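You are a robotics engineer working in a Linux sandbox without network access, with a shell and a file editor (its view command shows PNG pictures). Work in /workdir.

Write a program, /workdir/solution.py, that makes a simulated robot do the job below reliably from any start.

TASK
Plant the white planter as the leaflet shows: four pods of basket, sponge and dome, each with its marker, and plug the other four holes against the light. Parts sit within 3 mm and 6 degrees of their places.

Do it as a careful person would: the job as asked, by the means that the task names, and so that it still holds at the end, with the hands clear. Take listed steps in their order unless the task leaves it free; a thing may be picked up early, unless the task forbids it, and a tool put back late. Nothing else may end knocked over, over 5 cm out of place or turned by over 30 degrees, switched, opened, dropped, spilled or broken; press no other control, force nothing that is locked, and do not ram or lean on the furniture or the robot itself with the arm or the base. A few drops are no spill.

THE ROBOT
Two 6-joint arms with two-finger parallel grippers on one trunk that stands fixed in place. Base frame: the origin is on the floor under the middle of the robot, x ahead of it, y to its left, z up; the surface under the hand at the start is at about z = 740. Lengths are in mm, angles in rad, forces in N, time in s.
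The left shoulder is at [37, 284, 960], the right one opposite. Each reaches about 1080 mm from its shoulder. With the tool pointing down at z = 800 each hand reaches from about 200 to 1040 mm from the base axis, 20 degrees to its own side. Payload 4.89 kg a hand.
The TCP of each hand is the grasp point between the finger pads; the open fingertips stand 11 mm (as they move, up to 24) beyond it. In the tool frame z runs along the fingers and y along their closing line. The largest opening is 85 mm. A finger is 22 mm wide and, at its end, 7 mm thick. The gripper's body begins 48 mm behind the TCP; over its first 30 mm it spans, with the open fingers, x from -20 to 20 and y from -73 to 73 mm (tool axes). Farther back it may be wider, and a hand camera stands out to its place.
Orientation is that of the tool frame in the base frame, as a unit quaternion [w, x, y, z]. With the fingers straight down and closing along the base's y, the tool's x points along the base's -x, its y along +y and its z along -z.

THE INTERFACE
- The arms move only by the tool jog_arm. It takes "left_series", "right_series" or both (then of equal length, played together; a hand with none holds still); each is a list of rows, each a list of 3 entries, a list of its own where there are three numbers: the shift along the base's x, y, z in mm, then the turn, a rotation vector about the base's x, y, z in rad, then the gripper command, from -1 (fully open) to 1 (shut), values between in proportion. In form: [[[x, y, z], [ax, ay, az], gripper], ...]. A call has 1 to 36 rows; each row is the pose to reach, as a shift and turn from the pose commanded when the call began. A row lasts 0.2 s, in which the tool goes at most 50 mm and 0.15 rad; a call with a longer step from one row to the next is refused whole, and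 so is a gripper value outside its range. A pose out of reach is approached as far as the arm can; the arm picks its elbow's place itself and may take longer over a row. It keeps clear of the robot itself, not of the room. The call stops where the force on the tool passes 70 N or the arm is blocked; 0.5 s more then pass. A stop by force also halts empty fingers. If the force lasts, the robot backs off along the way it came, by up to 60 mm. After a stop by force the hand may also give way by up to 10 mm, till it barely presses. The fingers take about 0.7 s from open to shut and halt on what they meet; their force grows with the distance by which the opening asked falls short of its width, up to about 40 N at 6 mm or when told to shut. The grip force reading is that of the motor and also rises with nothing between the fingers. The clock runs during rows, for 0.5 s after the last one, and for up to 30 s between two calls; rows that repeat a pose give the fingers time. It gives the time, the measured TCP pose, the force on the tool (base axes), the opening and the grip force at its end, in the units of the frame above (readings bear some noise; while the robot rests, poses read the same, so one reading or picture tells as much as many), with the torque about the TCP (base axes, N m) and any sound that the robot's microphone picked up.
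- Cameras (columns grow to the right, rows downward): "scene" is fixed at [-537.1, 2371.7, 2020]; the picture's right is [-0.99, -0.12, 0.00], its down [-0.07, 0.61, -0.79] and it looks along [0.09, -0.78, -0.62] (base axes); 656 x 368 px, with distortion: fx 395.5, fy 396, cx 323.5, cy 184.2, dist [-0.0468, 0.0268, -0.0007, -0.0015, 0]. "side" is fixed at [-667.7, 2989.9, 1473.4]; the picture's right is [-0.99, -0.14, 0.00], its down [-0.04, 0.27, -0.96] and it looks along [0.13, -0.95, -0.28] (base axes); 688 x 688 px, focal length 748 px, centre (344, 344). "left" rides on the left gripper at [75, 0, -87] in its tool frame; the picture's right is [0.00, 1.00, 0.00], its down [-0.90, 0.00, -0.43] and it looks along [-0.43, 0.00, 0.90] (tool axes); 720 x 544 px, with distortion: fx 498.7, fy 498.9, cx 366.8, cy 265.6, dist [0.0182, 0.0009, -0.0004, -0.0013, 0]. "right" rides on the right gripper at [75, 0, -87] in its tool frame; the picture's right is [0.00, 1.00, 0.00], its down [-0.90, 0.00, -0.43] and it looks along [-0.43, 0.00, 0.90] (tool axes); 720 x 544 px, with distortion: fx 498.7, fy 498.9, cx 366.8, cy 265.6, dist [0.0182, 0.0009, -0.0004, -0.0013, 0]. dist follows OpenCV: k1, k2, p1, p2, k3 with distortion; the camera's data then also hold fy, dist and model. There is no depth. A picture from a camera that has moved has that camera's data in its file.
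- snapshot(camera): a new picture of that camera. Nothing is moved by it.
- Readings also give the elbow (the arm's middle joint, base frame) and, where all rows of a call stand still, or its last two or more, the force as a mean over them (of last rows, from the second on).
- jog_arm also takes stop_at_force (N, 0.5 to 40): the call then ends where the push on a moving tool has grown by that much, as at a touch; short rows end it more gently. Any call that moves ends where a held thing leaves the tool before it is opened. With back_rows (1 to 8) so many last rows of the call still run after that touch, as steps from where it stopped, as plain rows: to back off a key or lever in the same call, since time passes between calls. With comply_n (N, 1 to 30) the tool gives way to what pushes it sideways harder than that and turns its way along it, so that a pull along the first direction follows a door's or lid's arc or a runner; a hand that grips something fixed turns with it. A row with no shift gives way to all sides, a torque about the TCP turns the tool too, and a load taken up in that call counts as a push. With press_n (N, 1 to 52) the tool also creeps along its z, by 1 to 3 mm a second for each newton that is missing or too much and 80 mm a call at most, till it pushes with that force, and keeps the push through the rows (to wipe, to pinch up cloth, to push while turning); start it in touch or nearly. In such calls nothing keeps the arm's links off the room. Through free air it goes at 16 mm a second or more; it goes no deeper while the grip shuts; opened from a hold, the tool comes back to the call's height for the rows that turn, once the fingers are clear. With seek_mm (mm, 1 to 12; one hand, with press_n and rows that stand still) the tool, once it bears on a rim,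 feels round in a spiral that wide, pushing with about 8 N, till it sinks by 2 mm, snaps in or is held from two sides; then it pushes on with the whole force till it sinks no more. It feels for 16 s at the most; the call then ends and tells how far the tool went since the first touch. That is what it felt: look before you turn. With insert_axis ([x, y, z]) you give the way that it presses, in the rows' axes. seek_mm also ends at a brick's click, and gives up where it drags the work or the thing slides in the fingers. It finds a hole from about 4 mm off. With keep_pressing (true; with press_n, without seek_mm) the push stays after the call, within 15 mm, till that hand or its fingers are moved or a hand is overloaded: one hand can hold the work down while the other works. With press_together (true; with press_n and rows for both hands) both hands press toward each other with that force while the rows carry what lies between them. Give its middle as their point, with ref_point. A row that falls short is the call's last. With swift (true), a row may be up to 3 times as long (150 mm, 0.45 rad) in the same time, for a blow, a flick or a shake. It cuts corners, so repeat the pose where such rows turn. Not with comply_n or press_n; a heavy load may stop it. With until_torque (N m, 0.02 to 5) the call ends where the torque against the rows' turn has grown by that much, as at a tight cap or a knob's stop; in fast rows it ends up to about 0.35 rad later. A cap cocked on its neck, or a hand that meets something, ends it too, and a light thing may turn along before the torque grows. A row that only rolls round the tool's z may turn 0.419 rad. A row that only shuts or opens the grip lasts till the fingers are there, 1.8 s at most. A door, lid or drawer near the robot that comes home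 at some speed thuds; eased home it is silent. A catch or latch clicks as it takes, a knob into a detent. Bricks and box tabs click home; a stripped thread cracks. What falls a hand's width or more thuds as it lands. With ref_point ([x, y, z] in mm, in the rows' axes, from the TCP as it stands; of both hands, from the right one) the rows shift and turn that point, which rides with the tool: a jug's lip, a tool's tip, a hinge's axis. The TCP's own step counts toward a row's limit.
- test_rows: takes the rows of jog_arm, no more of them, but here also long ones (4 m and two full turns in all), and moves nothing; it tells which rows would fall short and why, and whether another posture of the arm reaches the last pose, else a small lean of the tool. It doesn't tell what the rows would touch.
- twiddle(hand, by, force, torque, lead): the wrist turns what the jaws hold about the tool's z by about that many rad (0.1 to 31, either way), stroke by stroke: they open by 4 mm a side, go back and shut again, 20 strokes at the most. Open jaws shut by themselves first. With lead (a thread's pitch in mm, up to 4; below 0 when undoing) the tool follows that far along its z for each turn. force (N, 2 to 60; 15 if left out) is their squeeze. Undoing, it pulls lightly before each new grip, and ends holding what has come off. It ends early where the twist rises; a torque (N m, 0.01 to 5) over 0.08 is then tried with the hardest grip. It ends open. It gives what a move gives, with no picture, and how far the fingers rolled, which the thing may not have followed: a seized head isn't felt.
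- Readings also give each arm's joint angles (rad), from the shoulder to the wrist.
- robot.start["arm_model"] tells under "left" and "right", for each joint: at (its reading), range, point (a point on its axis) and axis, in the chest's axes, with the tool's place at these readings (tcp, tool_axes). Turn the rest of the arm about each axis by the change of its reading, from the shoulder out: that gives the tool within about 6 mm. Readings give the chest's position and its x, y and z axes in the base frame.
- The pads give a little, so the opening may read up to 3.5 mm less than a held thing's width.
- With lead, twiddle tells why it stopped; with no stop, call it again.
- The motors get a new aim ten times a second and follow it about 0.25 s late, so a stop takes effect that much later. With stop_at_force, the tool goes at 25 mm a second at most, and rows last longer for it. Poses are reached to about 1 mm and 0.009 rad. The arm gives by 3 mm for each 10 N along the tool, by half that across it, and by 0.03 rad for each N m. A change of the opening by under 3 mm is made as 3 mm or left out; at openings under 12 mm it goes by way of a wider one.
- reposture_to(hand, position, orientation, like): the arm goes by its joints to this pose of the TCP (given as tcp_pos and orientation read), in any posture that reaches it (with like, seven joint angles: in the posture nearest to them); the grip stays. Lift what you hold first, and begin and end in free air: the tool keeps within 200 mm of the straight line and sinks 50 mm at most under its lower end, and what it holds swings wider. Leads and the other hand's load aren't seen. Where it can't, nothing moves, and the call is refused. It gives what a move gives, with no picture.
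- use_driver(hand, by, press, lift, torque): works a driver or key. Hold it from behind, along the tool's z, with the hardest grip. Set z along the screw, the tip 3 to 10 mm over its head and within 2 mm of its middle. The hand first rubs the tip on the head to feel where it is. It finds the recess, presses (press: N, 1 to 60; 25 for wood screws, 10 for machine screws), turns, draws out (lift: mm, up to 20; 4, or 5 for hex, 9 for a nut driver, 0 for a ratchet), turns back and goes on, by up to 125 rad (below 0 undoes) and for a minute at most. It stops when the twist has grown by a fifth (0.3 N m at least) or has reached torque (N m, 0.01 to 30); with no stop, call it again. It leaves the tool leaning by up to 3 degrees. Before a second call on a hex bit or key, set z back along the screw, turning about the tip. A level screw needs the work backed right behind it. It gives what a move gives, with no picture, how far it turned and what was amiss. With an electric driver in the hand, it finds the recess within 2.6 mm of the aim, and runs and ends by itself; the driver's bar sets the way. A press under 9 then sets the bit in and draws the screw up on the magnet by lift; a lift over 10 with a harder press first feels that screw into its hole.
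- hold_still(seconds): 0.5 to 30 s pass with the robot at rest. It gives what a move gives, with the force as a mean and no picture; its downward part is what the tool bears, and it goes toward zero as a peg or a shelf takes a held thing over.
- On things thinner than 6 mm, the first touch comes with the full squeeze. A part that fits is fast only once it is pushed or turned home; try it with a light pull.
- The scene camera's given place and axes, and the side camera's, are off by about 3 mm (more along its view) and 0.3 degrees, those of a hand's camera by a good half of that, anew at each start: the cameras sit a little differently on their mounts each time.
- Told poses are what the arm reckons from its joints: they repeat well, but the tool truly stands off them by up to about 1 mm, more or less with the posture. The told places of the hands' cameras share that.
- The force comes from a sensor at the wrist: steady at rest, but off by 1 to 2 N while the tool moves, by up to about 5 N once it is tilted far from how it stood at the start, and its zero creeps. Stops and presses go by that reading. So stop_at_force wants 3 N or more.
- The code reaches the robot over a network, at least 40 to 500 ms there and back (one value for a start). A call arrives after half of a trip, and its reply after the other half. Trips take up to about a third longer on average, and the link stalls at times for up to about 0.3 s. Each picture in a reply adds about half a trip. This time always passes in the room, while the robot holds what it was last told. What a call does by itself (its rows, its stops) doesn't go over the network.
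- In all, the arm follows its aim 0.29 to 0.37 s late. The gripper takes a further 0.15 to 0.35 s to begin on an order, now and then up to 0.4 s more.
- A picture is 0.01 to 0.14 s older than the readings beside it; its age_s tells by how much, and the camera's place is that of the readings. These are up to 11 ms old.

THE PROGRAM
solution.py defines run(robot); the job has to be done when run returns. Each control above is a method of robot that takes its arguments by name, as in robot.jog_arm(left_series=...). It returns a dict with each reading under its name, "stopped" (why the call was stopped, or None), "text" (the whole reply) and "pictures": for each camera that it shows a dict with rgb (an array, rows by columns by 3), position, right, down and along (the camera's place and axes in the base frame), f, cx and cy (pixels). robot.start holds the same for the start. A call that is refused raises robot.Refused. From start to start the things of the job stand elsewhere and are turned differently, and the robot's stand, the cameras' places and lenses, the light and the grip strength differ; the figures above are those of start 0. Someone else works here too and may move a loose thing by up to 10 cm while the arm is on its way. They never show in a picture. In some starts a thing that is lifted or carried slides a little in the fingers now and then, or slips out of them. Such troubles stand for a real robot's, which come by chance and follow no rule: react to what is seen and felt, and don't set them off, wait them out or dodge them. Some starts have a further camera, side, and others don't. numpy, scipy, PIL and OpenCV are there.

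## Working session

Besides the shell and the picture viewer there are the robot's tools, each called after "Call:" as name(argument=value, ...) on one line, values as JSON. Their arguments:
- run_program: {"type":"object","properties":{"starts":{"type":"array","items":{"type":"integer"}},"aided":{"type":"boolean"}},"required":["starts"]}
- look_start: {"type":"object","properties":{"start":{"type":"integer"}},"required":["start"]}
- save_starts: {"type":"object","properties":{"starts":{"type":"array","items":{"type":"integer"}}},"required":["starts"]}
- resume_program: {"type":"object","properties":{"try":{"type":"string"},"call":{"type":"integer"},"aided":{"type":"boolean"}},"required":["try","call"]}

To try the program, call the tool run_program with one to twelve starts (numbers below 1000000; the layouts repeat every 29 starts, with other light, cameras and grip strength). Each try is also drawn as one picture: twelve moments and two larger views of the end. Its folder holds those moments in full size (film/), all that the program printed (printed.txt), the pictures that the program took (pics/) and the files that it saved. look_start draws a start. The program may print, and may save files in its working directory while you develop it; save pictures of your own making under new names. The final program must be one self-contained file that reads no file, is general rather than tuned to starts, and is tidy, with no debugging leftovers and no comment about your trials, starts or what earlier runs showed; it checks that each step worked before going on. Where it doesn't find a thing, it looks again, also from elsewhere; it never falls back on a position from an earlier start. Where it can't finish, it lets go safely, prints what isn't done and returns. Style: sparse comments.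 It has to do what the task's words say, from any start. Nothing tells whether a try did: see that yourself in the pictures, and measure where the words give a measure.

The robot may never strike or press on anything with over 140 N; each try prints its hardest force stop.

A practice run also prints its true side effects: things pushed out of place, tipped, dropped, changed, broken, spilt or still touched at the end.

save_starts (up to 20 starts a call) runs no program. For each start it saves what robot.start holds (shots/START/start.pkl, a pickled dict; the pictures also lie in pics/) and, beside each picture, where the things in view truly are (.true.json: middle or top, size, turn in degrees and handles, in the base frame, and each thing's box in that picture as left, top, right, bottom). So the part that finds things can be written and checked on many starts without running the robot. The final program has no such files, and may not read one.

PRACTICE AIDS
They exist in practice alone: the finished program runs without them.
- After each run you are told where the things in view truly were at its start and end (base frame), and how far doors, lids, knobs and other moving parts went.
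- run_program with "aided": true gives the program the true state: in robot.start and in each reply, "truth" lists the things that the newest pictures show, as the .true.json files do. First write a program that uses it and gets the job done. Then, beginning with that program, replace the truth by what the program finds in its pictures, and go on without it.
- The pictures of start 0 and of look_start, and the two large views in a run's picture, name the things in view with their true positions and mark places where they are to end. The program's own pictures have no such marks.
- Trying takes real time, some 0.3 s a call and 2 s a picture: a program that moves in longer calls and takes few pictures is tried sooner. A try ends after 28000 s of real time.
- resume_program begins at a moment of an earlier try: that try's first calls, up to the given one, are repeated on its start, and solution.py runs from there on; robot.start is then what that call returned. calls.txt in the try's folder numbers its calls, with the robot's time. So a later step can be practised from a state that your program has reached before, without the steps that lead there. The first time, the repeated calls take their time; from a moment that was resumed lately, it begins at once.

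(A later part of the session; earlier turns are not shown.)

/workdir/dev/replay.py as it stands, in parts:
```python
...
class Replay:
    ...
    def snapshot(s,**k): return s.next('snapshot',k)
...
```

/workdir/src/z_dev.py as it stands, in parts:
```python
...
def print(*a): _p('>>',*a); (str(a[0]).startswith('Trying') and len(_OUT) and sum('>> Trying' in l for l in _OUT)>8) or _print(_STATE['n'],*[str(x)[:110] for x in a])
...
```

```bash
cd /workdir; cat src/h_job.py
```

```text
# ---------------------------------------------------------------- the job

class Job:
    def __init__(self, robot):
        self.left, self.right = Arm(robot, "left"), Arm(robot, "right")
        self.arm, self.room, self.colours = self.left, None, {}
        self.attempts, self.misses, self.barred, self.unconfirmed = [], [], [], set()
        self.spot, self.planter_in_doubt = None, False

    # -------- moving and looking

    def use(self, arm):
        if arm is not self.arm:
            self.park()
        self.arm = arm

    def use_nearer(self, spot, bias=0):
        """Takes the arm on the spot's side of the planter, the one at work being favoured by the bias."""
        self.use(self.left if spot[1] + bias * self.arm.sign > self.room.planter[1] else self.right)

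    def park(self):
        if norm(self.arm.p - self.arm.rest) > 20:
            self.go([(self.arm.rest, upright_tool())])

    def go(self, poses):
        """Moves to the first of these poses that there is a free way to; backs away from what stops it."""
        arm = self.arm
        for p, R in itertools.islice((pose for pose in poses if not self.shunned(*pose)), 25):
            way = route(self.room, arm, p, R)
            if way:
                trail = [(arm.p, arm.R), *way]
                stopped = arm.play(way, settle=2)
                self.check()
                if stopped:
                    self.barred.append((p, R))
                    reached = np.argmin([norm(q - arm.p) + 100 * norm(axes - arm.R) for q, axes in trail])
                    arm.play(arm.way(arm.p, arm.R, *trail[reached]) + trail[:reached][::-1])
                self.check(stopped)
                return p, R
        arm.slide(np.clip(arm.rest[2] - arm.p[2], 0, 60) * Z, 15, stop_at_force=6)
        raise Setback("there is no free way for the arm")

    def shunned(self, p, R):
        return any(norm(q - p) + 100 * norm(axes - R) < 25 for q, axes in self.barred)

    def check(self, stopped=None):
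        arm = self.arm
        if arm.held is not None and not arm.grips():
            kind, self.spot, arm.held = arm.held.kind, arm.carried(arm.at, arm.axes).p, None
            raise Setback(f"the {kind.name} slipped out of the fingers")
        if stopped:
            raise Setback(f"the arm stopped: {stopped}")

    def view(self, target, tilt, distance, **wishes):
        arm = self.arm
        if arm.held is not None:
            self.lay_down()
        if clearance(self.room, arm, [(arm.p, arm.R)], 85, self.room.parts())[0] > 5:
            arm.asked = 85.0
        self.go(viewpoints(self.room, arm, np.array(target, float), tilt, distance, **wishes))
        arm.set_opening(85.0)
        return arm.look()

    def views(self, count, target, tilt, distance, parts):
        """Looks at the target from so many sides."""
        views = []
        for _ in range(count):
            views.append(self.view(target, tilt, distance, earlier=views, parts=parts))
        return views

    # -------- finding things

    def overview(self, arm, y):
        """Two looks from high above, for which nothing about the table need be known."""
        views = []
        for x, tilt, distance in ((490, 5, 600), (780, 22, 640)):
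            pose = arm.viewpoint(np.array([x, y, TABLE]), leaning(180, tilt), distance, above=8)
            arm.play(arm.way(arm.p, arm.R, *pose))
            views.append(arm.look())
        arm.play(arm.way(arm.p, arm.R, arm.rest, upright_tool()))
        return views

    def survey(self, shift):
        views = self.overview(self.right, shift - 280) + self.overview(self.left, 230 - shift)
        pose = find_planter(views)
        if pose is None:
            raise Setback("the planter was not found")
        self.room = Room(views, pose)
        for arm in (self.right, self.left):
            self.use(arm)
            self.calibrate()
            for view in views:
                view.mount(view.arm.mount_error)
            self.scan([view for view in views if view.arm is arm])

    def calibrate(self):
        """Fixes the planter's pose, and how the camera sits on the hand, from three sides."""
        room = self.room
        views = [self.view(room.deck_middle(), tilt, distance, azimuth=180 + side * self.arm.sign)
                 for side, tilt, distance in ((80, 18, 300), (0, 5, 280), (-80, 18, 300))]
        room.planter, count = fit_mount(views, room.planter)
        if count < 200:
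            raise Setback("the planter's holes were not found")
        self.colours = read_rings(views, room.planter)

    def scan(self, views):
        """Finds the board and the loose parts on the side of the arm at work."""
        room, side = self.room, self.arm.sign
        x, y, _ = room.boards[side][1]
        views = views + [self.view((x, y - 20 * side, TABLE + 20), tilt, 470, azimuth=180 + turned * side)
                         for turned, tilt in ((70, 24), (0, 22), (-70, 16))]
        room.find_board(views, side)
        room.find_parts(views, (BASKET, SPONGE) if side > 0 else (DOME, PLUG, *MARKERS), side=side)
        room.align_marker_rack()

    def find_planter_again(self):
        room = self.room
        views = [self.view(room.deck_middle(), 15, 440, azimuth=azimuth) for azimuth in (140, 220)]
        pose = find_planter(views)
        if pose is not None:
            pose[2] += 180 * round((room.planter[2] - pose[2]) / 180)
            room.planter = pose
            room.refit_planter(views, (8, 4, 2.5, 2), doubt=20)

    def look_around(self, spot, distance=340):
        """Looks for missing parts around the spot; on the deck they may have dropped right into their places."""
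        room = self.room
        spot = np.array([spot[0], spot[1], room.level(np.array(spot))])
        views = self.views(3, spot, 26, distance, ())
        room.find_parts(views, room.missing())
        if room.planter_distance(spot + (DECK - spot[2]) * Z) < 40:
            room.refit_planter(views, (4, 2.5, 2), doubt=1)
            room.find_parts(views, room.missing(), high=True)
            for kind in room.missing():
                if kind in ROUND:
                    room.find_by_rims(views, kind, spot)
            for kind in (SPONGE, DOME):
                for site in self.open_sites(kind):
                    if kind in room.missing() and room.in_place(views, kind, site):
                        room.set.add((kind.name, site))

    def search(self, kind, start, reach):
        """Looks over the deck and the table, from the start outward, till such a part turns up."""
        room = self.room
        (near, right, _), (far, left, _) = room.table.min(axis=0), room.table.max(axis=0)
        spots = grid(np.arange(near + 90, min(far, 1000), 190), np.arange(right + 130, min(left, 700), 190), TABLE)
        spots = [spot for spot in spots if room.leaflet_distance(spot + 20 * Z) > 20 and room.level(spot, 50) < DECK]
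        spots += list(placed(grid([-80, 80], [0], DECK), room.planter))
        spots += list(placed(np.vstack([grid([-90, 90], [-125, 125], TABLE), grid([-205, 205], [0], TABLE)]),
                             room.planter))
        lacking = room.lacking(kind)
        for spot in sorted([start, *spots], key=lambda spot: norm((spot - start)[:2]) - 60 * (spot[2] == DECK)):
            if not 0 < lacking <= room.lacking(kind):
                break
            if norm((spot - start)[:2]) < reach:
                with contextlib.suppress(Setback):
                    self.use_nearer(spot, 120)
                    self.look_around(spot, 300)

    def examine(self, part):
        """The part's pose from close by; one that isn't upright is looked at till two fits agree."""
        room, views, images = self.room, [], []
        others, found = room.parts(but=part), part
        for tilt in (45, 45, 8, 50):
            views.append(self.view(part.p, tilt, 200, earlier=views, parts=others))
            images.append(room.evidence(views[-1], part.kind, others, room.on_deck(part)))
            if len(views) > 1:
                before, found = found, room.fit_closely(views, images, part)
                agreed = norm(found.p - before.p) < 4 and angle(found.axis, before.axis) < 12
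                if agreed and found.misfit < 0.25 and (found.tilt < 1 or len(views) > 2):
                    break
        room.loose.remove(part)
        if found.misfit > 0.45:
            room.decoys.append(part)
            raise Setback(f"the {part.kind.name} is no longer where it was")
        room.loose.append(found)
        return found

    # -------- taking a part

    def take(self, part, plan):
        arm, room, grip, R = self.arm, self.room, plan.grip, plan.R
        wedged = grip.ask is None
        if part.kind is DOME:
            arm.set_gap(plan.opening)
        else:
            arm.set_opening(plan.opening)
        self.go([(plan.p - 40 * R[:, 2], R)])
        seen = part if room.on_deck(part) else room.follow(arm.look(), part)
        p = plan.p + seen.p - part.p
        self.check(arm.home_in(p - 20 * R[:, 2], R, 8))
        if arm.home_in(p, R, 2 if wedged else 3.5, stop_at_force=8 if wedged else 5):
            if norm(arm.at - p) > 6:
                self.planter_in_doubt = room.planter_distance(arm.at) < 80
                raise Setback(f"the hand met something on the way to the {part.kind.name}")
            arm.slide(0.4 * Z, 1)
        if not wedged:
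            arm.set_opening(grip.ask)
            if part.kind is DOME:
                arm.nip()
        if not arm.grips() or abs(arm.opening - grip.width) > 7:
            raise Setback(f"the {part.kind.name} was not gripped")
        room.loose.remove(part)
        arm.held = in_hand(seen, arm.at, arm.axes)
        arm.held.p[1] = -grip.height * arm.held.axis[1]
        self.check(arm.play([(arm.p + rise * Z, arm.R) for rise in np.cumsum([1, 2, 3, 4, 5, 6, 8, 10, 10, 6])]))

    def drag(self, part):
        """Draws a part that can't be taken where it lies into the open, with a light press of the fingertips."""
        arm, plan = self.arm, part.cut == -99 and plan_drag(self.room, self.arm, part)
        if not plan:
            raise Setback(f"there is no way to take the {part.kind.name}")
        p, R, shift = plan
        arm.set_opening(0.0)
        self.go([(p - 50 * R[:, 2], R)])
        arm.home_in(p + 3 * R[:, 2], R, 1.5, stop_at_force=3)
        arm.play([(arm.p + shift * t, arm.R) for t in np.r_[[0] * 4, np.linspace(0, 1, int(norm(shift) / 4) + 2)]],
                 press_n=3, insert_axis=[0, 0, -1])
        arm.slide(-50 * R[:, 2], 10)
        self.room.loose.remove(part)
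        self.look_around(part.p + shift, 300)

    def measure_held(self, view, grip):
        """Where the part now sits between the fingers; if it slides, it slides downward."""
        room, (at, axes) = self.room, view.tool
        part = self.arm.carried(at, axes)
        image = room.evidence(view, part.kind, room.parts())
        if part.kind.hue:
            image = np.maximum(image, ramp(np.hypot(view.paler, view.green), 0.18, 0.36))
        patch, swing = [Patch(view, image, part, 160)], axes[:, 1] / 25
        moves = np.array([[*Z, 0, 0, 0], [*np.cross(axes[:, 1], Z), 0, 0, 0], [*axes[:, 1], 0, 0, 0],
                          [*np.cross(swing, -grip.height * part.axis), *swing]])
        found = fit_outline(patch, part, moves, (2.5, 2, 2, 1.2, 0.8, 0.6),
                            stiffness=np.array([0.05, 20, 3, 2 if part.kind.hue else 10]))
        slid = norm(found.p - part.p) > 2.5 or angle(found.axis, part.axis) > 2
        return in_hand(found if slid and misfit(patch, found) < misfit(patch, part) - 0.02 else part, at, axes)

    # -------- putting it down

    def let_go(self, opening):
        arm = self.arm
        arm.held = None
        arm.set_opening(opening)
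        arm.slide(-45 * arm.R[:, 2], 12)

    def lower(self, kind, p, R, entry):
        """Lowers the held part into its hole, feeling for it if need be; tells whether it went in."""
        arm = self.arm
        blocked = arm.home_in(p + (entry + 2) * Z, R, 5, settle=2, stop_at_force=6)
        self.check()
        if blocked:
            return False
        arm.home_in(p - 1.5 * bool(kind.plate) * Z, R, np.clip(entry / 10, 1.5, 4), stop_at_force=4)
        self.check()
        if arm.at[2] - p[2] < (2.5 if kind is PLUG else 0.4 * entry):
            return True
        if not kind.plate:
            return False
        felt = arm.play([(arm.p, arm.R)], settle=2, press_n=8, seek_mm=4, insert_axis=[0, 0, -1])
        self.check()
        return "sank" in (felt or "") and arm.at[2] - p[2] < 12

    def insert(self, grip, sites):
        """Sets the held part in one of the sites; False if that can't be done with this grip."""
        arm, room, kind = self.arm, self.room, self.arm.held.kind
        for _ in range(3):
            placing = plan_placing(room, arm, arm.held, grip, sites, room.parts())
            if placing:
                self.go(inspection_poses(room, arm, placing.p, placing.R))
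                arm.held = self.measure_held(arm.look(), grip)
                placing = plan_placing(room, arm, arm.held, grip, sites, room.parts())
            if not placing:
                return False
            _, site, p, R = placing
            entry = RIM + kind.half - arm.carried(p, R).p[2]
            self.go([(p + (entry + 20) * Z, R)])

            before = room.seated(kind, site).p
            self.planter_in_doubt = True
            if room.refit_planter([arm.look()], (4, 2.5, 2), doubt=1) < 10:
                raise Setback("the planter is no longer where it was")
            p = p + room.seated(kind, site).p - before
            if self.lower(kind, p, R, entry):
                self.planter_in_doubt = False
                if kind.plate and not grip.flat:
                    room.loose.append(room.seated(kind, site))
                else:
                    room.set.add((kind.name, site))
                self.let_go(release_opening(grip))
                return True
            self.check(arm.slide((p[2] + entry + 20 - arm.p[2]) * Z, 8))
        self.misses.append((kind.name, site))
        self.spot = before
        raise Setback(f"the {kind.name} did not go into its hole")

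    def lay_down(self):
        """Puts the held part on a free spot, from where it can be taken afresh."""
        arm, room = self.arm, self.room
        if clearance(room, arm, [(arm.p, arm.R)], arm.opening, room.parts(), arm.held)[0] < 5:
            self.check(arm.slide(50 * Z, 6))
        p, R = self.go((p + 25 * Z, R) for p, R in resting_poses(room, arm, len(self.attempts)))
        arm.home_in(p - 26 * Z, R, 3, stop_at_force=4)
        room.loose.append(arm.carried(arm.at, arm.axes))
        self.let_go(arm.opening + 14)

    def free_hand(self):
        arm = self.arm
        if arm.held is not None and arm.grips():
            self.lay_down()
        elif clearance(self.room, arm, [(arm.p, arm.R)], arm.opening, self.room.parts())[0] < 15:
            self.let_go(min(max(arm.asked, arm.opening + 10), 85))
        arm.held = None

    def recover(self, kind):
        """Empties the hand and looks at what may have changed."""
        self.free_hand()
        if self.planter_in_doubt:
            self.planter_in_doubt = False
            self.find_planter_again()
        if self.spot is not None:
            for part in self.room.loose_of(kind):
                if norm(part.p - self.spot) < 25:
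                    with contextlib.suppress(Setback):
                        self.examine(part)
            self.search(kind, self.spot, 230)

    # -------- the steps

    def tries_on(self, part):
        return sum(kind is part.kind and norm(spot - part.p) < 25 for kind, spot in self.attempts)

    def awkwardness(self, part):
        return 3 * self.tries_on(part) - 8 * self.room.on_deck(part) + part.tilt / 60 + part.p[0] / 1000

    def bring(self, kind):
        room, sites = self.room, self.open_sites(kind)
        part = min(room.loose_of(kind), key=self.awkwardness)
        tries, self.spot = self.tries_on(part), part.p
        self.attempts.append((kind, part.p))
        self.use_nearer(part.p if tries < 2 or tries % 2 or abs(part.p[1]) > 280 else 2 * room.deck_middle() - part.p)
        part = self.examine(part)
        site = room.site_of(part, sites)
        if site is None:
            fewest = min(self.misses.count((kind.name, site)) for site in sites)
            sites = [site for site in sites if self.misses.count((kind.name, site)) <= fewest + tries // 2]
            plan = plan_grasp(room, self.arm, part, sites, tries)
            if plan is None:
                return self.drag(part)
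            self.take(part, plan)
            if plan.site is None or not self.insert(plan.grip, sites):
                self.lay_down()
        else:
            room.loose.remove(part)
            room.set.add((kind.name, site))
        self.spot = None

    def fill(self, kind):
        room, troubled, searches = self.room, False, 0
        for _ in range(2 * len(self.open_sites(kind)) + 10):
            try:
                if troubled:
                    troubled = False
                    self.recover(kind)
                if not self.open_sites(kind):
                    break
                if room.loose_of(kind):
                    self.bring(kind)
                elif searches < 2:
                    self.search(kind, room.deck_middle() if self.spot is None else self.spot, np.inf)
                    searches += kind in room.missing()
            except Setback as setback:
                print("Trying again:", setback)
                troubled = True
        with contextlib.suppress(Setback):
            self.free_hand()

    def inspect(self, kinds):
        """Checks the parts that are set; those found out of place count as loose again. Tells whether there are any."""
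        room, amiss = self.room, False
        views = [self.view(room.deck_middle(), 38, 340, azimuth=azimuth) for azimuth in (135, 225)]
        room.refit_planter(views, (4, 2.5, 2), doubt=1)
        for name, site in sorted(room.set):
            kind, seat = KINDS[name], room.seated(KINDS[name], site).p * [1, 1, 0] + DECK * Z
            if kind not in kinds:
                continue
            self.unconfirmed.discard((name, site))
            if room.in_place(views, kind, site):
                continue
            others = [part for part in room.parts() if norm((part.p - seat)[:2]) > 5]
            if room.in_place(self.views(2, seat, 20 if kind is SPONGE else 42, 200, others), kind, site):
                continue
            room.set.remove((name, site))
            known = len(room.loose_of(kind))
            try:
                self.look_around(seat, 240)
            finally:
                if len(room.loose_of(kind)) == known:
                    room.set.add((name, site))
                    self.unconfirmed.add((name, site))
            amiss |= (name, site) not in room.set
        return amiss

    def sites(self, kind):
        """The places for this kind of part."""
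        if kind.hue:
            return [self.colours[kind.name]]
        return [site for site in range(8) if (site in self.colours.values()) != (kind is PLUG)]

    def open_sites(self, kind):
        """Those of them that are still empty, and ready for it."""
        under = {SPONGE.name: BASKET, DOME.name: SPONGE}.get(kind.name)
        return [site for site in self.sites(kind)
                if (kind.name, site) not in self.room.set and (not under or (under.name, site) in self.room.set)]

    def step(self, kinds, checked):
        """Sets these kinds of part, then looks the checked kinds over and mends what is amiss."""
        for kind in kinds:
            self.fill(kind)
        for _ in range(3):
            try:
                if not self.inspect(checked):
                    return
            except Setback as setback:
                print("Looking again:", setback)
            for kind in checked:
                self.fill(kind)

    def plant(self):
        for shift in (0, 110, 200):
            try:
                self.survey(shift)
                break
            except Setback as setback:
                print("Looking again:", setback)
                self.colours = {}
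                self.park_blindly()
        if not self.colours:
            print("Not done: nothing is planted, as the planter was not made out")
            return
        for kind in (BASKET, SPONGE, DOME, PLUG):
            self.step([kind], [kind])
        on_top = [DOME, PLUG, *MARKERS]
        self.step(MARKERS, on_top)
        if any(self.open_sites(kind) for kind in KINDS.values()):
            self.step(KINDS.values(), on_top)
        self.finish()

    def park_blindly(self):
        arm = self.arm
        arm.slide(max(arm.rest[2] - arm.p[2], 0) * Z, 30)
        arm.play(arm.way(arm.p, arm.R, arm.rest, upright_tool()))

    def finish(self):
        arm = self.arm
        if arm.held is not None:
            arm.slide((TABLE - arm.p[2]) * Z, 5, stop_at_force=4)
            self.let_go(arm.opening + 14)
        try:
            self.park()
        except Setback:
            self.park_blindly()
        for kind in KINDS.values():
            for site in self.sites(kind):
                if (kind.name, site) not in self.room.set:
                    print(f"Not done: the {kind.name} at hole {site + 1}")
                elif (kind.name, site) in self.unconfirmed:
                    print(f"Set but not confirmed: the {kind.name} at hole {site + 1}")


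def run(robot):
    Job(robot).plant()
```

```bash
cd /workdir; cat src/a_base.py src/b_arm.py
```

```text
"""Plants the white planter as its leaflet shows: baskets, sponges, domes, plugs, markers."""
import contextlib
import copy
import functools
import itertools
from collections import namedtuple

import cv2
import numpy as np
from scipy import ndimage
from scipy.spatial.transform import Rotation

X, Y, Z = np.eye(3)
TABLE = 740.0


def unit(v):
    v = np.asarray(v, float)
    return v / np.maximum(np.linalg.norm(v, axis=-1, keepdims=True), 1e-9)


def norm(v):
    return float(np.linalg.norm(v))


def turn(axis, degrees):
    return Rotation.from_rotvec(unit(axis) * np.radians(degrees)).as_matrix()


def heading(degrees):
    return np.array([np.cos(np.radians(degrees)), np.sin(np.radians(degrees)), 0.0])


def leaning(azimuth, tilt):
    """The direction that leans by tilt from straight up, toward azimuth."""
    return heading(azimuth) * np.sin(np.radians(tilt)) + Z * np.cos(np.radians(tilt))


def angle(a, b):
    return float(np.degrees(np.arccos(np.clip(unit(a) @ unit(b), -1, 1))))


def across(axis):
    """Two unit vectors square to axis and to each other."""
    u = unit(np.cross(Y if abs(axis[1]) < 0.9 else X, axis))
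    return u, np.cross(axis, u)


def tool_axes(z, y):
    z = unit(z)
    y = unit(y - z * (y @ z))
    return np.column_stack([np.cross(y, z), y, z])


def upright_tool(yaw=0.0):
    return tool_axes(-Z, heading(yaw + 90))


def circle(n):
    t = np.arange(n) * 2 * np.pi / n
    return np.column_stack([np.cos(t), np.sin(t), np.zeros(n)])


def sphere(n):
    """Directions spread evenly, from straight up to straight down."""
    return np.array([leaning(137.508 * k, np.degrees(np.arccos(1 - (2 * k + 1) / n))) for k in range(n)])


# ---------------------------------------------------------------- arms

Posture = namedtuple("Posture", "reach twist side joints")
CAMERA_AT = np.array([75.0, 0.0, -87.3])


def finger_reach(opening):
    """How far the fingertips stand beyond the TCP."""
    return float(np.sqrt(57.15 ** 2 - (opening / 2 - 4.9) ** 2) - 32.3)


def camera_turn(picture):
    return Rotation.from_matrix([picture[k] for k in ("right", "down", "along")]).as_matrix()


class Setback(Exception):
    """A step did not work out and has to be tried afresh."""


class Arm:
    UPPER, FORE, OFFSET, WRIST, HAND = 425.0, 392.0, 134.0, 100.0, 242.0
    MAX_TWIST = 165.0

    def __init__(self, robot, name):
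        self.robot, self.name = robot, name
        self.sign = 1 if name == "left" else -1
        start = robot.start
        self.base = np.add(start["chest position"], start["arm_model"][name]["point"][0])
        self.read(start)
        self.p, self.R, self.asked = self.at, self.axes, 85.0
        self.camera_axes = camera_turn(start["pictures"][name]) @ self.axes
        self.mount_error, self.wood, self.held = np.zeros(6), None, None
        self.rest = np.array([420.0, 420.0 * self.sign, 1120.0])

    def read(self, reply):
        w, x, y, z = reply[self.name + "_orientation"]
        self.at = np.array(reply[self.name + "_tcp_pos"], float)
        self.axes = Rotation.from_quat([x, y, z, w]).as_matrix()
        self.opening = reply[self.name + "_grip_width"]
        self.squeeze = reply[self.name + "_gripper_force"]

    def wrist_axes(self, p, z):
        wrist = p - self.HAND * z
        d = wrist - self.base
        swing = np.arcsin(np.clip(self.sign * self.OFFSET / np.hypot(d[0], d[1]), -1, 1))
        side = heading(np.degrees(np.arctan2(d[1], d[0]) + swing) + 90)
        return wrist, side, unit(np.cross(z, side))

    def posture(self, p, R):
        """Where the links lie with the tool at this pose, elbow up."""
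        z = R[:, 2]
        wrist, side, bend = self.wrist_axes(p, z)
        twist = np.degrees(np.arctan2(R[:, 0] @ np.cross(z, bend), -R[:, 0] @ bend))
        knuckle = wrist - self.WRIST * bend
        span = knuckle + self.sign * self.OFFSET * side - self.base
        reach = norm(span)
        along = min((self.UPPER ** 2 - self.FORE ** 2 + reach ** 2) / (2 * reach), self.UPPER)
        rise = np.sqrt(self.UPPER ** 2 - along ** 2)
        elbow = self.base + span / reach * along + np.cross(span / reach, side) * rise
        end = self.base + span
        return Posture(reach, twist, side, np.array([wrist, knuckle, end, (end + elbow) / 2, elbow]))

    def reaches(self, p, R):
        posture = self.posture(p, R)
        return (240 < posture.reach < 795 and abs(posture.twist) < self.MAX_TWIST
                and abs(posture.side @ R[:, 2]) < 0.94)

    def way(self, p0, R0, p1, R1, step=45.0):
        """Poses along a straight line, the wrist turning the way that its joints allow."""
        twist0, twist1 = self.posture(p0, R0).twist, self.posture(p1, R1).twist
        sweep = angle(R0[:, 2], R1[:, 2])
        same = norm(R1 - R0) < 0.05
        n = int(max(norm(p1 - p0) / step, 0 if same else (abs(twist1 - twist0) + sweep) / 7.5)) + 1
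        while True:
            poses = []
            for t in np.arange(1, n + 1) / n:
                p = p0 + t * (p1 - p0)
                z = unit((1 - t) * R0[:, 2] + t * R1[:, 2])
                bend = turn(-z, twist0 + t * (twist1 - twist0)) @ self.wrist_axes(p, z)[2]
                poses.append((p, R1 if same else tool_axes(z, np.cross(bend, z))))
            turns = np.array([R0] + [R for _, R in poses])
            if np.linalg.norm(np.diff(turns, axis=0), axis=(1, 2)).max() < 0.135 * np.sqrt(2):
                return poses
            n += max(1, n // 5)

    def play(self, poses, settle=1, **options):
        """Runs through these poses; gives the reason if the robot stopped before their end."""
        poses = list(poses) + [poses[-1]] * settle
        grip = float(np.clip(1 - self.asked / 42.5, -1, 1))
        while poses:
            rows = []
            for p, R in poses[:36]:
                rotation = Rotation.from_matrix(R @ self.R.T).as_rotvec()
                if norm(rotation) > 2.0:
                    break
                rows.append([(p - self.p).tolist(), rotation.tolist(), grip])
            try:
                reply = self.robot.jog_arm(**{self.name + "_series": rows}, **options)
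            except self.robot.Refused as refusal:
                raise Setback(f"a move was refused: {refusal}") from None
            self.read(reply)
            self.p, self.R = poses[len(rows) - 1]
            poses = poses[len(rows):]
            off = norm(self.at - self.p) > 6 or norm(self.axes - self.R) > 0.06
            if reply["stopped"] or (off and not poses):
                self.p, self.R = self.at, self.axes
                return reply["stopped"] or "fell short"
        self.p = (self.p + self.at) / 2
        self.R = Rotation.from_matrix(np.array([self.R, self.axes])).mean().as_matrix()
        return None

    def slide(self, shift, step, **options):
        """A straight move without turning."""
        n = int(norm(shift) / step) + 1
        return self.play([(self.p + shift * t / n, self.R) for t in range(1, n + 1)], **options)

    def home_in(self, p, R, step, **options):
        """A short straight move to this pose, reckoned from where the tool truly is."""
        shift, rotation = p - self.at, Rotation.from_matrix(R @ self.axes.T).as_rotvec()
        n = int(max(norm(shift) / step, norm(rotation) / 0.07)) + 1
        return self.play([(self.p + shift * t, Rotation.from_rotvec(rotation * t).as_matrix() @ self.R)
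                          for t in np.arange(1, n + 1) / n], **options)

    def set_opening(self, opening):
        if opening != self.asked:
            self.asked = opening
            if self.play([(self.p, self.R)]):
                self.play([(self.p, self.R)])

    def set_gap(self, gap):
        """Brings the empty fingers to this very opening; they move in coarse steps, so it may take a few goes."""
        for i, detour in enumerate((85, 85, 22.5, 50.3, 0, 85, 41.6, 15.2, 62.4, 85)):
            self.set_opening(detour)
            self.set_opening(gap - 0.3 + 0.15 * (i % 3))
            if -0.25 - 0.1 * max(i - 4, 0) < self.opening - gap < 0.45:
                break
        self.ease()

    def nip(self):
        """Closes by the least step that the fingers can make."""
        self.set_opening(self.opening - 2.5)
        self.ease()

    def ease(self):
        """Asks for a little more than the fingers have: that moves nothing, but keeps them from pressing harder."""
        self.asked = self.opening + 1.1

    def grips(self):
        for _ in range(3):
            if self.squeeze < 0.35:
                self.read(self.robot.hold_still(seconds=0.5))
        return self.squeeze > 0.35 and (self.asked > 0 or self.opening > 1.2)

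    def look(self):
        picture = self.robot.snapshot(camera=self.name)["pictures"][self.name]
        self.axes = camera_turn(picture).T @ self.camera_axes
        return View(self, picture)

    def carried(self, p, R):
        """The held part with the tool at this pose."""
        return self.held.moved(p + R @ self.held.p, R @ self.held.R)

    def viewpoint(self, target, toward_camera, distance, yaw=0.0, above=0.0):
        """The tool pose that has the target so many degrees above the picture's middle."""
        sight = -unit(toward_camera)
        right = unit(heading(yaw + 90) - sight * (sight @ heading(yaw + 90)))
        along = turn(right, -above) @ sight
        R = np.column_stack([right, np.cross(along, right), along]) @ self.camera_axes
        R = tool_axes(R[:, 2], R[:, 1])
        return target - sight * distance - R @ CAMERA_AT, R
```

```bash
cd /workdir; cat src/f_room.py
```

```text
# ---------------------------------------------------------------- the room as the robot knows it

def block_distance(local, block):
    """The signed distance from a block's sides, for points in the frame of its fixture."""
    return corner_distance(abs(local[..., 0] - block.u) - block.half_u + block.corner,
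                           abs(local[..., 1]) - block.half_v + block.corner) - block.corner


class Room:
    """Where the table, the planter, the boards, the leaflet and the parts are."""

    def __init__(self, views, planter):
        self.planter, self.table = planter, find_table(views)
        self.loose, self.set, self.decoys, self.boards = [], set(), [], {}
        behind = (GROUND[..., 0] > planter[0] + 120) & (GROUND[..., 0] < self.table[:, 0].max())
        self.leaflet = find_leaflet(views, [view.outline(self.planter_corners()) for view in views],
                                    behind & (abs(GROUND[..., 1] - planter[1]) < 250))
        for side in (1, -1):
            self.find_board(views, side)

    def find_board(self, views, side):
        blocks = BASKET_BOARD if side > 0 else DOME_BOARD
        pose, contrast = find_board(views, [self.cover(view) for view in views], blocks,
                                    (GROUND[..., 1] - self.planter[1]) * side > 120)
        if contrast > 0.35 or side not in self.boards:
            self.boards[side] = blocks, pose

    def align_marker_rack(self):
        """The markers that stand in the rack show its place better than its own ends do."""
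        blocks, pose = self.boards[-1]
        slots = placed(grid([75], [-108, -36, 36, 108], 0), pose)[:, :2]
        offsets = [min(part.p[:2] - slots, key=norm) for part in self.loose if part.kind.hue and part.tilt < 5]
        offsets = [offset for offset in offsets if norm(offset) < 30]
        if len(offsets) > 1:
            self.boards[-1] = blocks, pose + np.r_[np.median(offsets, axis=0), 0]

    def deck_middle(self):
        return np.array([*self.planter[:2], DECK])

    def refit_planter(self, views, reaches, doubt):
        """Corrects the planter's pose; gives how many of its edges fit."""
        covered = [view.outlines(self.parts() + ([view.arm.carried(*view.tool)] if view.arm.held else []), grow=5)
                   for view in views]
        pose, count = fit_planter(views, self.planter, reaches, covered=covered, doubt=doubt)
        if count >= 20:
            self.planter = pose
        return count

    def on_deck(self, part):
        return bool(self.level(part.p) == DECK and part.p[2] > DECK - 30)

    def seated(self, kind, site):
        """The part as it stands when it is in its place."""
        p = placed((SLOTS if kind.hue else HOLES)[[site]], self.planter)[0]
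        floor = DECK + 2.5 * (kind in (SPONGE, DOME))
        return Part(kind, [p[0], p[1], kind.seat], turn(Z, self.planter[2]), floor - kind.seat)

    def site_of(self, part, sites):
        """The one of the sites in which the part already sits as it should, or None."""
        for site in sites:
            seated = self.seated(part.kind, site)
            askew = angle(part.R[:, 0], seated.R[:, 0]) if part.kind.plate else 0
            if norm(part.p - seated.p) < 2.8 and part.tilt < 5 and min(askew, 180 - askew) < 4:
                return site
        return None

    def in_place(self, views, kind, site):
        """Whether the views show such a part in the site."""
        part = self.seated(kind, site)
        mouth = np.array([*part.p[:2], DECK + 2.5])
        if kind is SPONGE:
            tint, hidden = peat_tint(views, mouth)
            return tint > 0.28 and hidden < 0.1 and self.in_place(views, BASKET, site)
        others = [other for other in self.parts() if norm((other.p - part.p)[:2]) > 5]
        foot = mouth + 23.5 * RING if kind is DOME else mouth + 10 * RING if kind.hue else None
        share = edge_share(views, part, others, 1.5 if foot is None else 2.4, foot)
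        return share > (0.71 if kind is DOME else 0.68)

    def parts(self, but=None):
        in_place = [self.seated(KINDS[name], site) for name, site in sorted(self.set) if name != SPONGE.name]
        return [part for part in self.loose if part is not but] + in_place

    def planter_corners(self):
        return placed(np.vstack([rounded_box(158.5, 76, 32, z, 12)[0] for z in (TABLE, RIM)]), self.planter)

    def leaflet_corners(self):
        ends = [-LEAFLET_HALF_WIDTH, LEAFLET_HALF_WIDTH]
        return placed(np.vstack([leaflet_face(ends, TABLE), leaflet_face(ends, LEAFLET_TOP),
                                 grid(ends, [LEAFLET_HALF_DEPTH], TABLE)]), self.leaflet)

    def cover(self, view):
        """The pixels that show the planter, the leaflet or what lies beyond the table."""
        return (view.outline(self.planter_corners(), grow=3) | view.outline(self.leaflet_corners(), grow=6)
                | ~view.outline(self.table))

    def discs(self, view, centres, radius):
        return np.any([view.outline(placed(centre + radius * RING, self.planter)) for centre in centres], axis=0)

    def bare_deck(self, view, others):
        """The pixels that should show nothing but the plain grey of the deck."""
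        deck = view.outline(placed(rounded_box(152, 69.5, 28, DECK, 12)[0], self.planter))
        return deck & ~(view.hidden | view.outlines(others, grow=4) | self.discs(view, HOLES, HOLE_RADIUS + 1.5)
                        | self.discs(view, SLOTS, RING_RADIUS + 1.5))

    def evidence(self, view, kind, others=(), high=False):
        """How much each pixel speaks for such a part, NaN where that can't be told; high: above the deck."""
        image, hidden, taken = against_wood(view, kind), self.cover(view), view.outlines(others, grow=2)
        if not high or kind in ROUND:
            return view.seen(image, hidden | taken)
        bare = self.bare_deck(view, others)
        image = np.where(hidden, against_deck(view, kind, bare), image)
        if kind.hue:
            return view.seen(image, self.discs(view, SLOTS, RING_RADIUS + 1.5) | taken & (image < 0.5))
        return view.seen(image, hidden & ~bare | taken)

    def blocks(self):
        return [([PLANTER], self.planter)] + list(self.boards.values())

    def level(self, points, margin=0.0):
        """The height of what lies under these points, the fixtures grown by the margin."""
        level = np.full(np.shape(points)[:-1], TABLE)
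        for blocks, pose in self.blocks():
            local = within(points, pose)
            for block in blocks:
                level = np.where(block_distance(local, block) < margin, np.maximum(level, block.top), level)
        return level

    def leeway(self, kind, middles):
        """How far a part with this middle may dip below the deck, into its holes."""
        apart = np.linalg.norm(middles[..., None, :2] - placed(HOLES, self.planter)[:, :2], axis=-1).min(axis=-1)
        return np.where(apart < 14, 47 if kind is BASKET else 11, 9 * (apart < 30))

    def unsupported(self, part):
        """By how much the part would hover over, or be sunk into, what it stands on."""
        points = part.points()
        sunk = (self.level(points, -4) - points[:, 2]).max() - self.leeway(part.kind, part.p)
        return max(sunk, (points[:, 2] - self.level(points, 4)).min(), 0)

    def edge_distance(self, point):
        return min((point - self.table.min(axis=0))[:2].min(), (self.table.max(axis=0) - point)[:2].min())

    def leaflet_distance(self, points):
        u, v, z = np.moveaxis(within(points, self.leaflet), -1, 0)
        face = ((z - TABLE) * LEAFLET_SLOPE - LEAFLET_HALF_DEPTH - v) / np.hypot(1, LEAFLET_SLOPE)
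        return corner_distance(abs(u) - LEAFLET_HALF_WIDTH, np.maximum(face, z - LEAFLET_TOP)) - 8

    def planter_distance(self, points):
        side, z = block_distance(within(points, self.planter), PLANTER), points[..., 2]
        return np.minimum(corner_distance(side, z - DECK), corner_distance(abs(side + 2) - 2, z - RIM))

    def distance(self, points, parts):
        """How far the points are from everything that the arm must not touch."""
        x, y, z = np.moveaxis(points, -1, 0)
        gaps = [z - TABLE, y - self.table[:, 1].min() - 10, corner_distance(np.hypot(x, y) - 130, z - 1100),
                self.leaflet_distance(points), self.planter_distance(points)]
        for blocks, pose in self.boards.values():
            local = within(points, pose)
            gaps += [corner_distance(block_distance(local, block) - 1.5, z - block.top) for block in blocks]
        return np.minimum(np.min(gaps, axis=0), parts_distance(points, parts, 110))

    def space_around(self, points, parts):
        """How far these points of a lying part are from what stands beside it."""
        low = points[:, 2].min()
        walls = [block_distance(within(points, pose), block).min() for blocks, pose in self.blocks()
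                 for block in blocks if block.top > low + 5]
        if low > DECK - 5:
            walls.append(-block_distance(within(points, self.planter), PLANTER).max() - 4)
        return min(*walls, parts_distance(points, parts, 110).min(), self.leaflet_distance(points).min(),
                   self.edge_distance(points.mean(axis=0)) - 50)

    def standing(self, kind, spot):
        """The ways in which a part could stand upright at the spot: on a surface or sunk in a rack."""
        for level in {float(self.level(spot, margin)) for margin in (-6, 6)}:
            in_rack = BOARD < level < DECK
            if kind.hue and level > BOARD:
                yield from (Part(kind, [*spot[:2], level + 15], turn(Z, yaw), -15) for yaw in (-90, -45, 0, 45))
            elif not kind.hue:
                yield Part(kind, [*spot[:2], level + kind.half], np.eye(3))
                if in_rack and kind in (BASKET, SPONGE):
                    yield Part(kind, [*spot[:2], BOARD + kind.half], np.eye(3), level - BOARD - kind.half)
        for site in range(len(HOLES) * (kind is not SPONGE)):
            if norm((self.seated(kind, site).p - spot)[:2]) < 10:
                yield self.seated(kind, site)

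    def lying(self, kind, spot):
        """The ways in which a marker could lie across the spot, its flag flat or on edge."""
        model, levels = Part(kind, spot, np.eye(3)), {float(self.level(spot, margin)) for margin in (-6, 6)}
        for level, azimuth, along in itertools.product(levels, range(0, 360, 12), (-30, -10, 10, 30)):
            for tilt, height, side in ((94, 4.8, heading(azimuth + 90)), (80, 10, Z)):
                axis = leaning(azimuth, tilt)
                yield model.moved(np.r_[(spot - along * axis)[:2], level + height], pointing(axis, side))

    def fit_part(self, views, images, kind, spot, tries=6):
        """The resting pose near the spot that fits the pictures best; upright unless they speak against it."""
        guesses = list(poses_to_try(kind, spot))
        coarse = [Patch(view, image, guesses[0], 64) for view, image in zip(views, images)]
        guesses.sort(key=lambda guess: unexplained(coarse, guess))
        distinct = []
        for guess in guesses:
            if len(distinct) < tries and all(angle(guess.axis, other.axis) > 40 for other in distinct):
                distinct.append(guess)
        flat = sorted(self.lying(kind, spot), key=lambda guess: unexplained(coarse, guess))[:4] if kind.hue else []

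        def cost(part, patches):
            area = sum(patch.draw(part).sum() * patch.mm ** 2 for patch in patches)
            doubt = 0.025 + 0.015 * max(self.unsupported(part) - 2, 0) if part.tilt > 0.01 else 0
            doubt += 0.06 * (0.01 < part.tilt < 12) - 0.06 * (abs(part.tilt - 94) < 0.01)
            return unexplained(patches, part) + doubt * area

        def improved(part, patches, blurs, resting):
            slides = np.eye(6)[[0, 1, 5] if kind.hue else [0, 1]] * [1, 1, 1, 1, 1, 0.15 if part.tilt < 45 else 0.03]
            return fit_outline(patches, part, slides if resting else free_moves(part), blurs)

        fits = []
        for resting, group in ((True, list(self.standing(kind, spot)) + flat), (False, distinct + flat[:1])):
            group = [improved(guess, coarse, (3, 3, 2, 2, 1.5, 1.5), resting) for guess in group]
            fits += [(fit, resting) for fit in sorted(group, key=lambda fit: cost(fit, coarse))[:2]]
        centre = min((fit for fit, _ in fits), key=lambda fit: cost(fit, coarse))
        fine = [Patch(view, image, centre, 128) for view, image in zip(views, images)]
        part = min((improved(fit, fine, (1.2, 0.8, 0.8), resting) for fit, resting in fits),
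                   key=lambda fit: cost(fit, fine))
        part.misfit = misfit(fine, part)
        hovering = (part.points()[:, 2] - self.level(part.points())).min()
        if abs(hovering) < 2 and part.cut == -99:
            part.p[2] -= hovering
        if kind.hue and part.R[1, 0] > 0:
            part.R = part.R @ turn(Z, 180)
        return fin_direction(views, part) if kind is PLUG else part

    def rim_guesses(self, rims, spots, pivot, axes, count):
        """The best guesses, unlike each other, of a part whose axis is at these spots at the pivot's height."""
        radii, heights = np.vstack(rims.kind.profile).T
        low, high, found = self.level(spots, -18), self.level(spots, 18 + abs(pivot)), []
        for some in np.array_split(axes, min(len(axes), len(axes) * len(spots) // 10000 + 1)):
            upward = some[:, 2:]
            lowest = spots[:, 2] + ((heights - pivot) * upward - radii * np.sqrt(1 - upward ** 2)).min(axis=1)[:, None]
            leeway = self.leeway(rims.kind, spots - pivot * some[:, None])
            axis, spot = np.nonzero((lowest > low - 3 - leeway) & (lowest < high + 6))
            if len(spot):
                guesses = np.column_stack([spots[spot] + (rims.height - pivot) * some[axis], 20 * some[axis]])
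                found.append(np.column_stack([rims.score(guesses, 2.2), guesses]))
        found = np.vstack([np.zeros((0, 7)), *found])
        guesses = found[np.argsort(-found[:, 0])[:20000], 1:]
        for _ in range(count):
            if len(guesses):
                yield guesses[0]
                guesses = guesses[np.linalg.norm(guesses - guesses[0], axis=1) > 8]

    def fit_rims(self, rims, guesses, patches=(), others=()):
        """The part whose rims fit best, and whose outline fits the patches or, without any, the views' edges."""
        def cost(fit):
            part, score = fit
            if patches:
                part.misfit = misfit(patches, part)
            else:
                part.misfit = 1.2 - (score + edge_share(rims.views, part, others, 0.5)) * 0.6
            return 2 * part.misfit - score + 0.03 * max(self.unsupported(part) - 1.5, 0)
        return min((rims.refined(guess) for guess in guesses), key=cost)[0]

    def fit_closely(self, views, images, part):
        """The pose of a part that the views show from near by.

        The outline of a dome or a plug is nearly round and leaves its axis in doubt; its rims settle that."""
        kind, others, rims_alone = part.kind, self.parts(but=part), part.kind in ROUND and self.on_deck(part)
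        if not rims_alone:
            part = self.fit_part(views, images, kind, part.p)
            if kind not in (DOME, PLUG):
                return part
        rims = Rims(views, kind)
        patches = [] if rims_alone else [Patch(view, image, part, 128) for view, image in zip(views, images)]
        pivot = rims.height * rims_alone
        shells = [np.zeros(3), 2 * sphere(8), 4 * sphere(20)] + [7 * sphere(50), 10 * sphere(90)] * rims_alone
        spots = part.p + pivot * part.axis + np.vstack(shells)
        guesses = [rims.guess(part), *self.rim_guesses(rims, spots, pivot, sphere(900), 20)]
        best = self.fit_rims(rims, guesses, patches, others)
        if patches and part.tilt < 0.01 and best.tilt < 4.5 and norm(best.p - part.p) < 3:
            return part
        if best.tilt < 4.5 and abs(best.p[2] - kind.seat) < 2:
            return best.moved(np.r_[rims.guess(best)[:2], kind.seat], pointing(Z, best.R[:, 0]))
        return best

    def follow(self, view, part):
        """The part as a last look before the grasp shows it."""
        patch = [Patch(view, self.evidence(view, part.kind, self.parts(but=part)), part, 128)]
        seen = fit_outline(patch, part, np.eye(6)[:2], (2, 1.2, 0.8, 0.8), stiffness=1.0)
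        doubt = misfit(patch, seen)
        if doubt > (0.92 if part.kind.hue else 0.7) or norm(seen.p - part.p) > 5:
            raise Setback(f"the {part.kind.name} is no longer where it was")
        return seen if doubt < 0.25 else part

    def find_by_rims(self, views, kind, around):
        """Against the deck and its holes, only its rims give a round part away."""
        others = self.parts()
        rims = Rims(views, kind, [self.bare_deck(view, others) for view in views])
        levels = np.arange(1.5, 50 if kind is BASKET else 30, 3.75)
        spots = placed(np.vstack([grid(np.arange(-148, 149, 4), np.arange(-68, 69, 4), DECK + z) for z in levels]),
                       self.planter)
        spots = rims.busiest(spots[np.linalg.norm((spots - around)[:, :2], axis=1) < 130], 3500)
        guesses = list(self.rim_guesses(rims, spots, rims.height, np.vstack([Z, sphere(140)[1:-1], -Z]), 24))
        if guesses:
            part = self.fit_rims(rims, guesses, others=others)
            if part.misfit < 0.58 and not self.refuted(part):
                self.loose.append(part)

    def refuted(self, part):
        """Whether close looks have twice shown that what seemed such a part here is none."""
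        return sum(decoy.kind is part.kind and norm(decoy.p - part.p) < 25 for decoy in self.decoys) > 1

    def lacking(self, kind):
        return self.left_of(kind) - len(self.loose_of(kind))

    def missing(self):
        return [kind for kind in KINDS.values() if self.lacking(kind) > 0]

    def find_parts(self, views, kinds, high=False, side=0):
        """Adds the loose parts of these kinds that their colours give away.

        They are sought on the deck if high, else on the table, or only on that side of the planter."""
        floor = DECK if high else TABLE
        for family in (*zip(MARKERS), *[ROUND] * (not high), [SPONGE]):
            look = DOME if family is ROUND else family[0]
            if not any(kind in kinds for kind in family):
                continue
            images = [self.evidence(view, look, self.parts(), high) for view in views]
            if look.hue:
                spots = spots_of(views, [thickened(image, 9) for image in images], floor + np.r_[3, 20:90:15], 5)
            else:
                spots = spots_of(views, images, floor + np.r_[6:60:10], 7)
            for spot in [spot for spot in spots if (spot[1] - self.planter[1]) * side >= 0][:6 * len(family)]:
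                known = self.loose_of(look) if look.hue else self.parts()
                if parts_distance(spot, known, 60) < 6 or high and self.level(spot) < DECK:
                    continue
                likely = family if len(family) == 1 else kinds_by_brightness(views, images, spot)
                part = self.fit_part(views, images, next(kind for kind in likely if kind in kinds), spot, tries=4)
                if (part.misfit < (0.6 if part.kind is likely[0] else 0.26) and parts_distance(part.p, known, 60) > 4
                        and (part.cut > -99 or self.unsupported(part) < 9) and not self.refuted(part)):
                    self.loose.append(part)
        for kind in kinds:
            for surplus in sorted(self.loose_of(kind), key=lambda part: part.misfit)[self.left_of(kind):]:
                self.loose.remove(surplus)

    def loose_of(self, kind):
        return [part for part in self.loose if part.kind is kind]

    def left_of(self, kind):
        """How many parts of this kind are not yet in place."""
        return (1 if kind.hue else 4) - sum(name == kind.name for name, _ in self.set)
```

```bash
cd /workdir; sed -n 232,264p runs/060_start434/calls.txt | cut -c1-220; cat runs/060_start434/printed.txt; ls runs/060_start434
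```

```text
232 529.5 s snapshot
233 531.7 s jog_arm
234 533.9 s jog_arm
235 535.4 s jog_arm
236 537.3 s jog_arm
237 541.8 s jog_arm
238 541.9 s snapshot
239 547.0 s jog_arm
240 547.1 s snapshot
241 552.8 s jog_arm
242 555.6 s jog_arm
243 556.0 s snapshot
244 560.2 s jog_arm
245 564.3 s jog_arm
246 566.6 s jog_arm
247 566.8 s snapshot
248 568.6 s jog_arm
249 571.6 s jog_arm
250 574.7 s jog_arm
251 578.4 s jog_arm
252 578.6 s snapshot
253 582.3 s jog_arm
254 582.5 s snapshot
255 584.7 s jog_arm
256 586.9 s jog_arm
257 588.5 s jog_arm
258 590.4 s jog_arm
259 593.3 s jog_arm
260 593.5 s snapshot
261 599.3 s jog_arm
262 599.5 s snapshot
263 602.7 s jog_arm
264 604.8 s jog_arm
calls.txt
film
film.png
pics
printed.txt
solution.py
```

```bash
cd /workdir; cat > solution.py <<'EOF'
import numpy as np
def run(robot):
    s = robot.start
    print({k: v for k, v in s.items() if k.startswith("right") or k in ("stopped", "text")})
    r = robot.snapshot(camera="right")
    for t in r.get("truth", []):
        print(t)
EOF
python dev/plist.py runs/060_start434 236 262 2>/dev/null | head -30 || true; cat dev/plist.py | head -20; cat dev/pick.py | head -30
```

```text
# plist.py DIR a b : picture number, call, camera place
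import glob,json,sys
D='/workdir/runs/'+sys.argv[1]
F=sorted([f for f in glob.glob(D+'/pics/*.json') if 'true' not in f and not f.split('/')[-1].startswith('000')],key=lambda x:int(x.split('/')[-1].split('_')[0]))
S=[int(l.split()[0]) for l in open(D+'/calls.txt') if 'snapshot' in l]
print('; '.join('%s/%d %s'%(f.split('/')[-1].split('_')[0],s,','.join('%d'%v for v in json.load(open(f))['position'])) for f,s in zip(F,S) if int(sys.argv[2])<=s<=int(sys.argv[3])))
# pick.py DIR cols scale n1,n2,... -> pics/m.png
import sys,glob,cv2,numpy as np
d,cols,s=sys.argv[1],int(sys.argv[2]),float(sys.argv[3])
im=[]
for n in sys.argv[4].split(','):
    f=glob.glob('/workdir/runs/%s/pics/%s_*.png'%(d,n.zfill(3)))[0]
    a=cv2.imread(f).astype(np.float32); a=(255*np.clip(a/np.percentile(a,99.5),0,1)**0.75).astype(np.uint8)
    a=cv2.resize(a,None,fx=s,fy=s,interpolation=cv2.INTER_AREA); cv2.putText(a,n,(3,16),0,.6,(0,255,0),2); im.append(a)
while len(im)%cols: im.append(im[0]*0)
cv2.imwrite('/workdir/pics/m.png',np.vstack([np.hstack(im[i:i+cols]) for i in range(0,len(im),cols)]))
```

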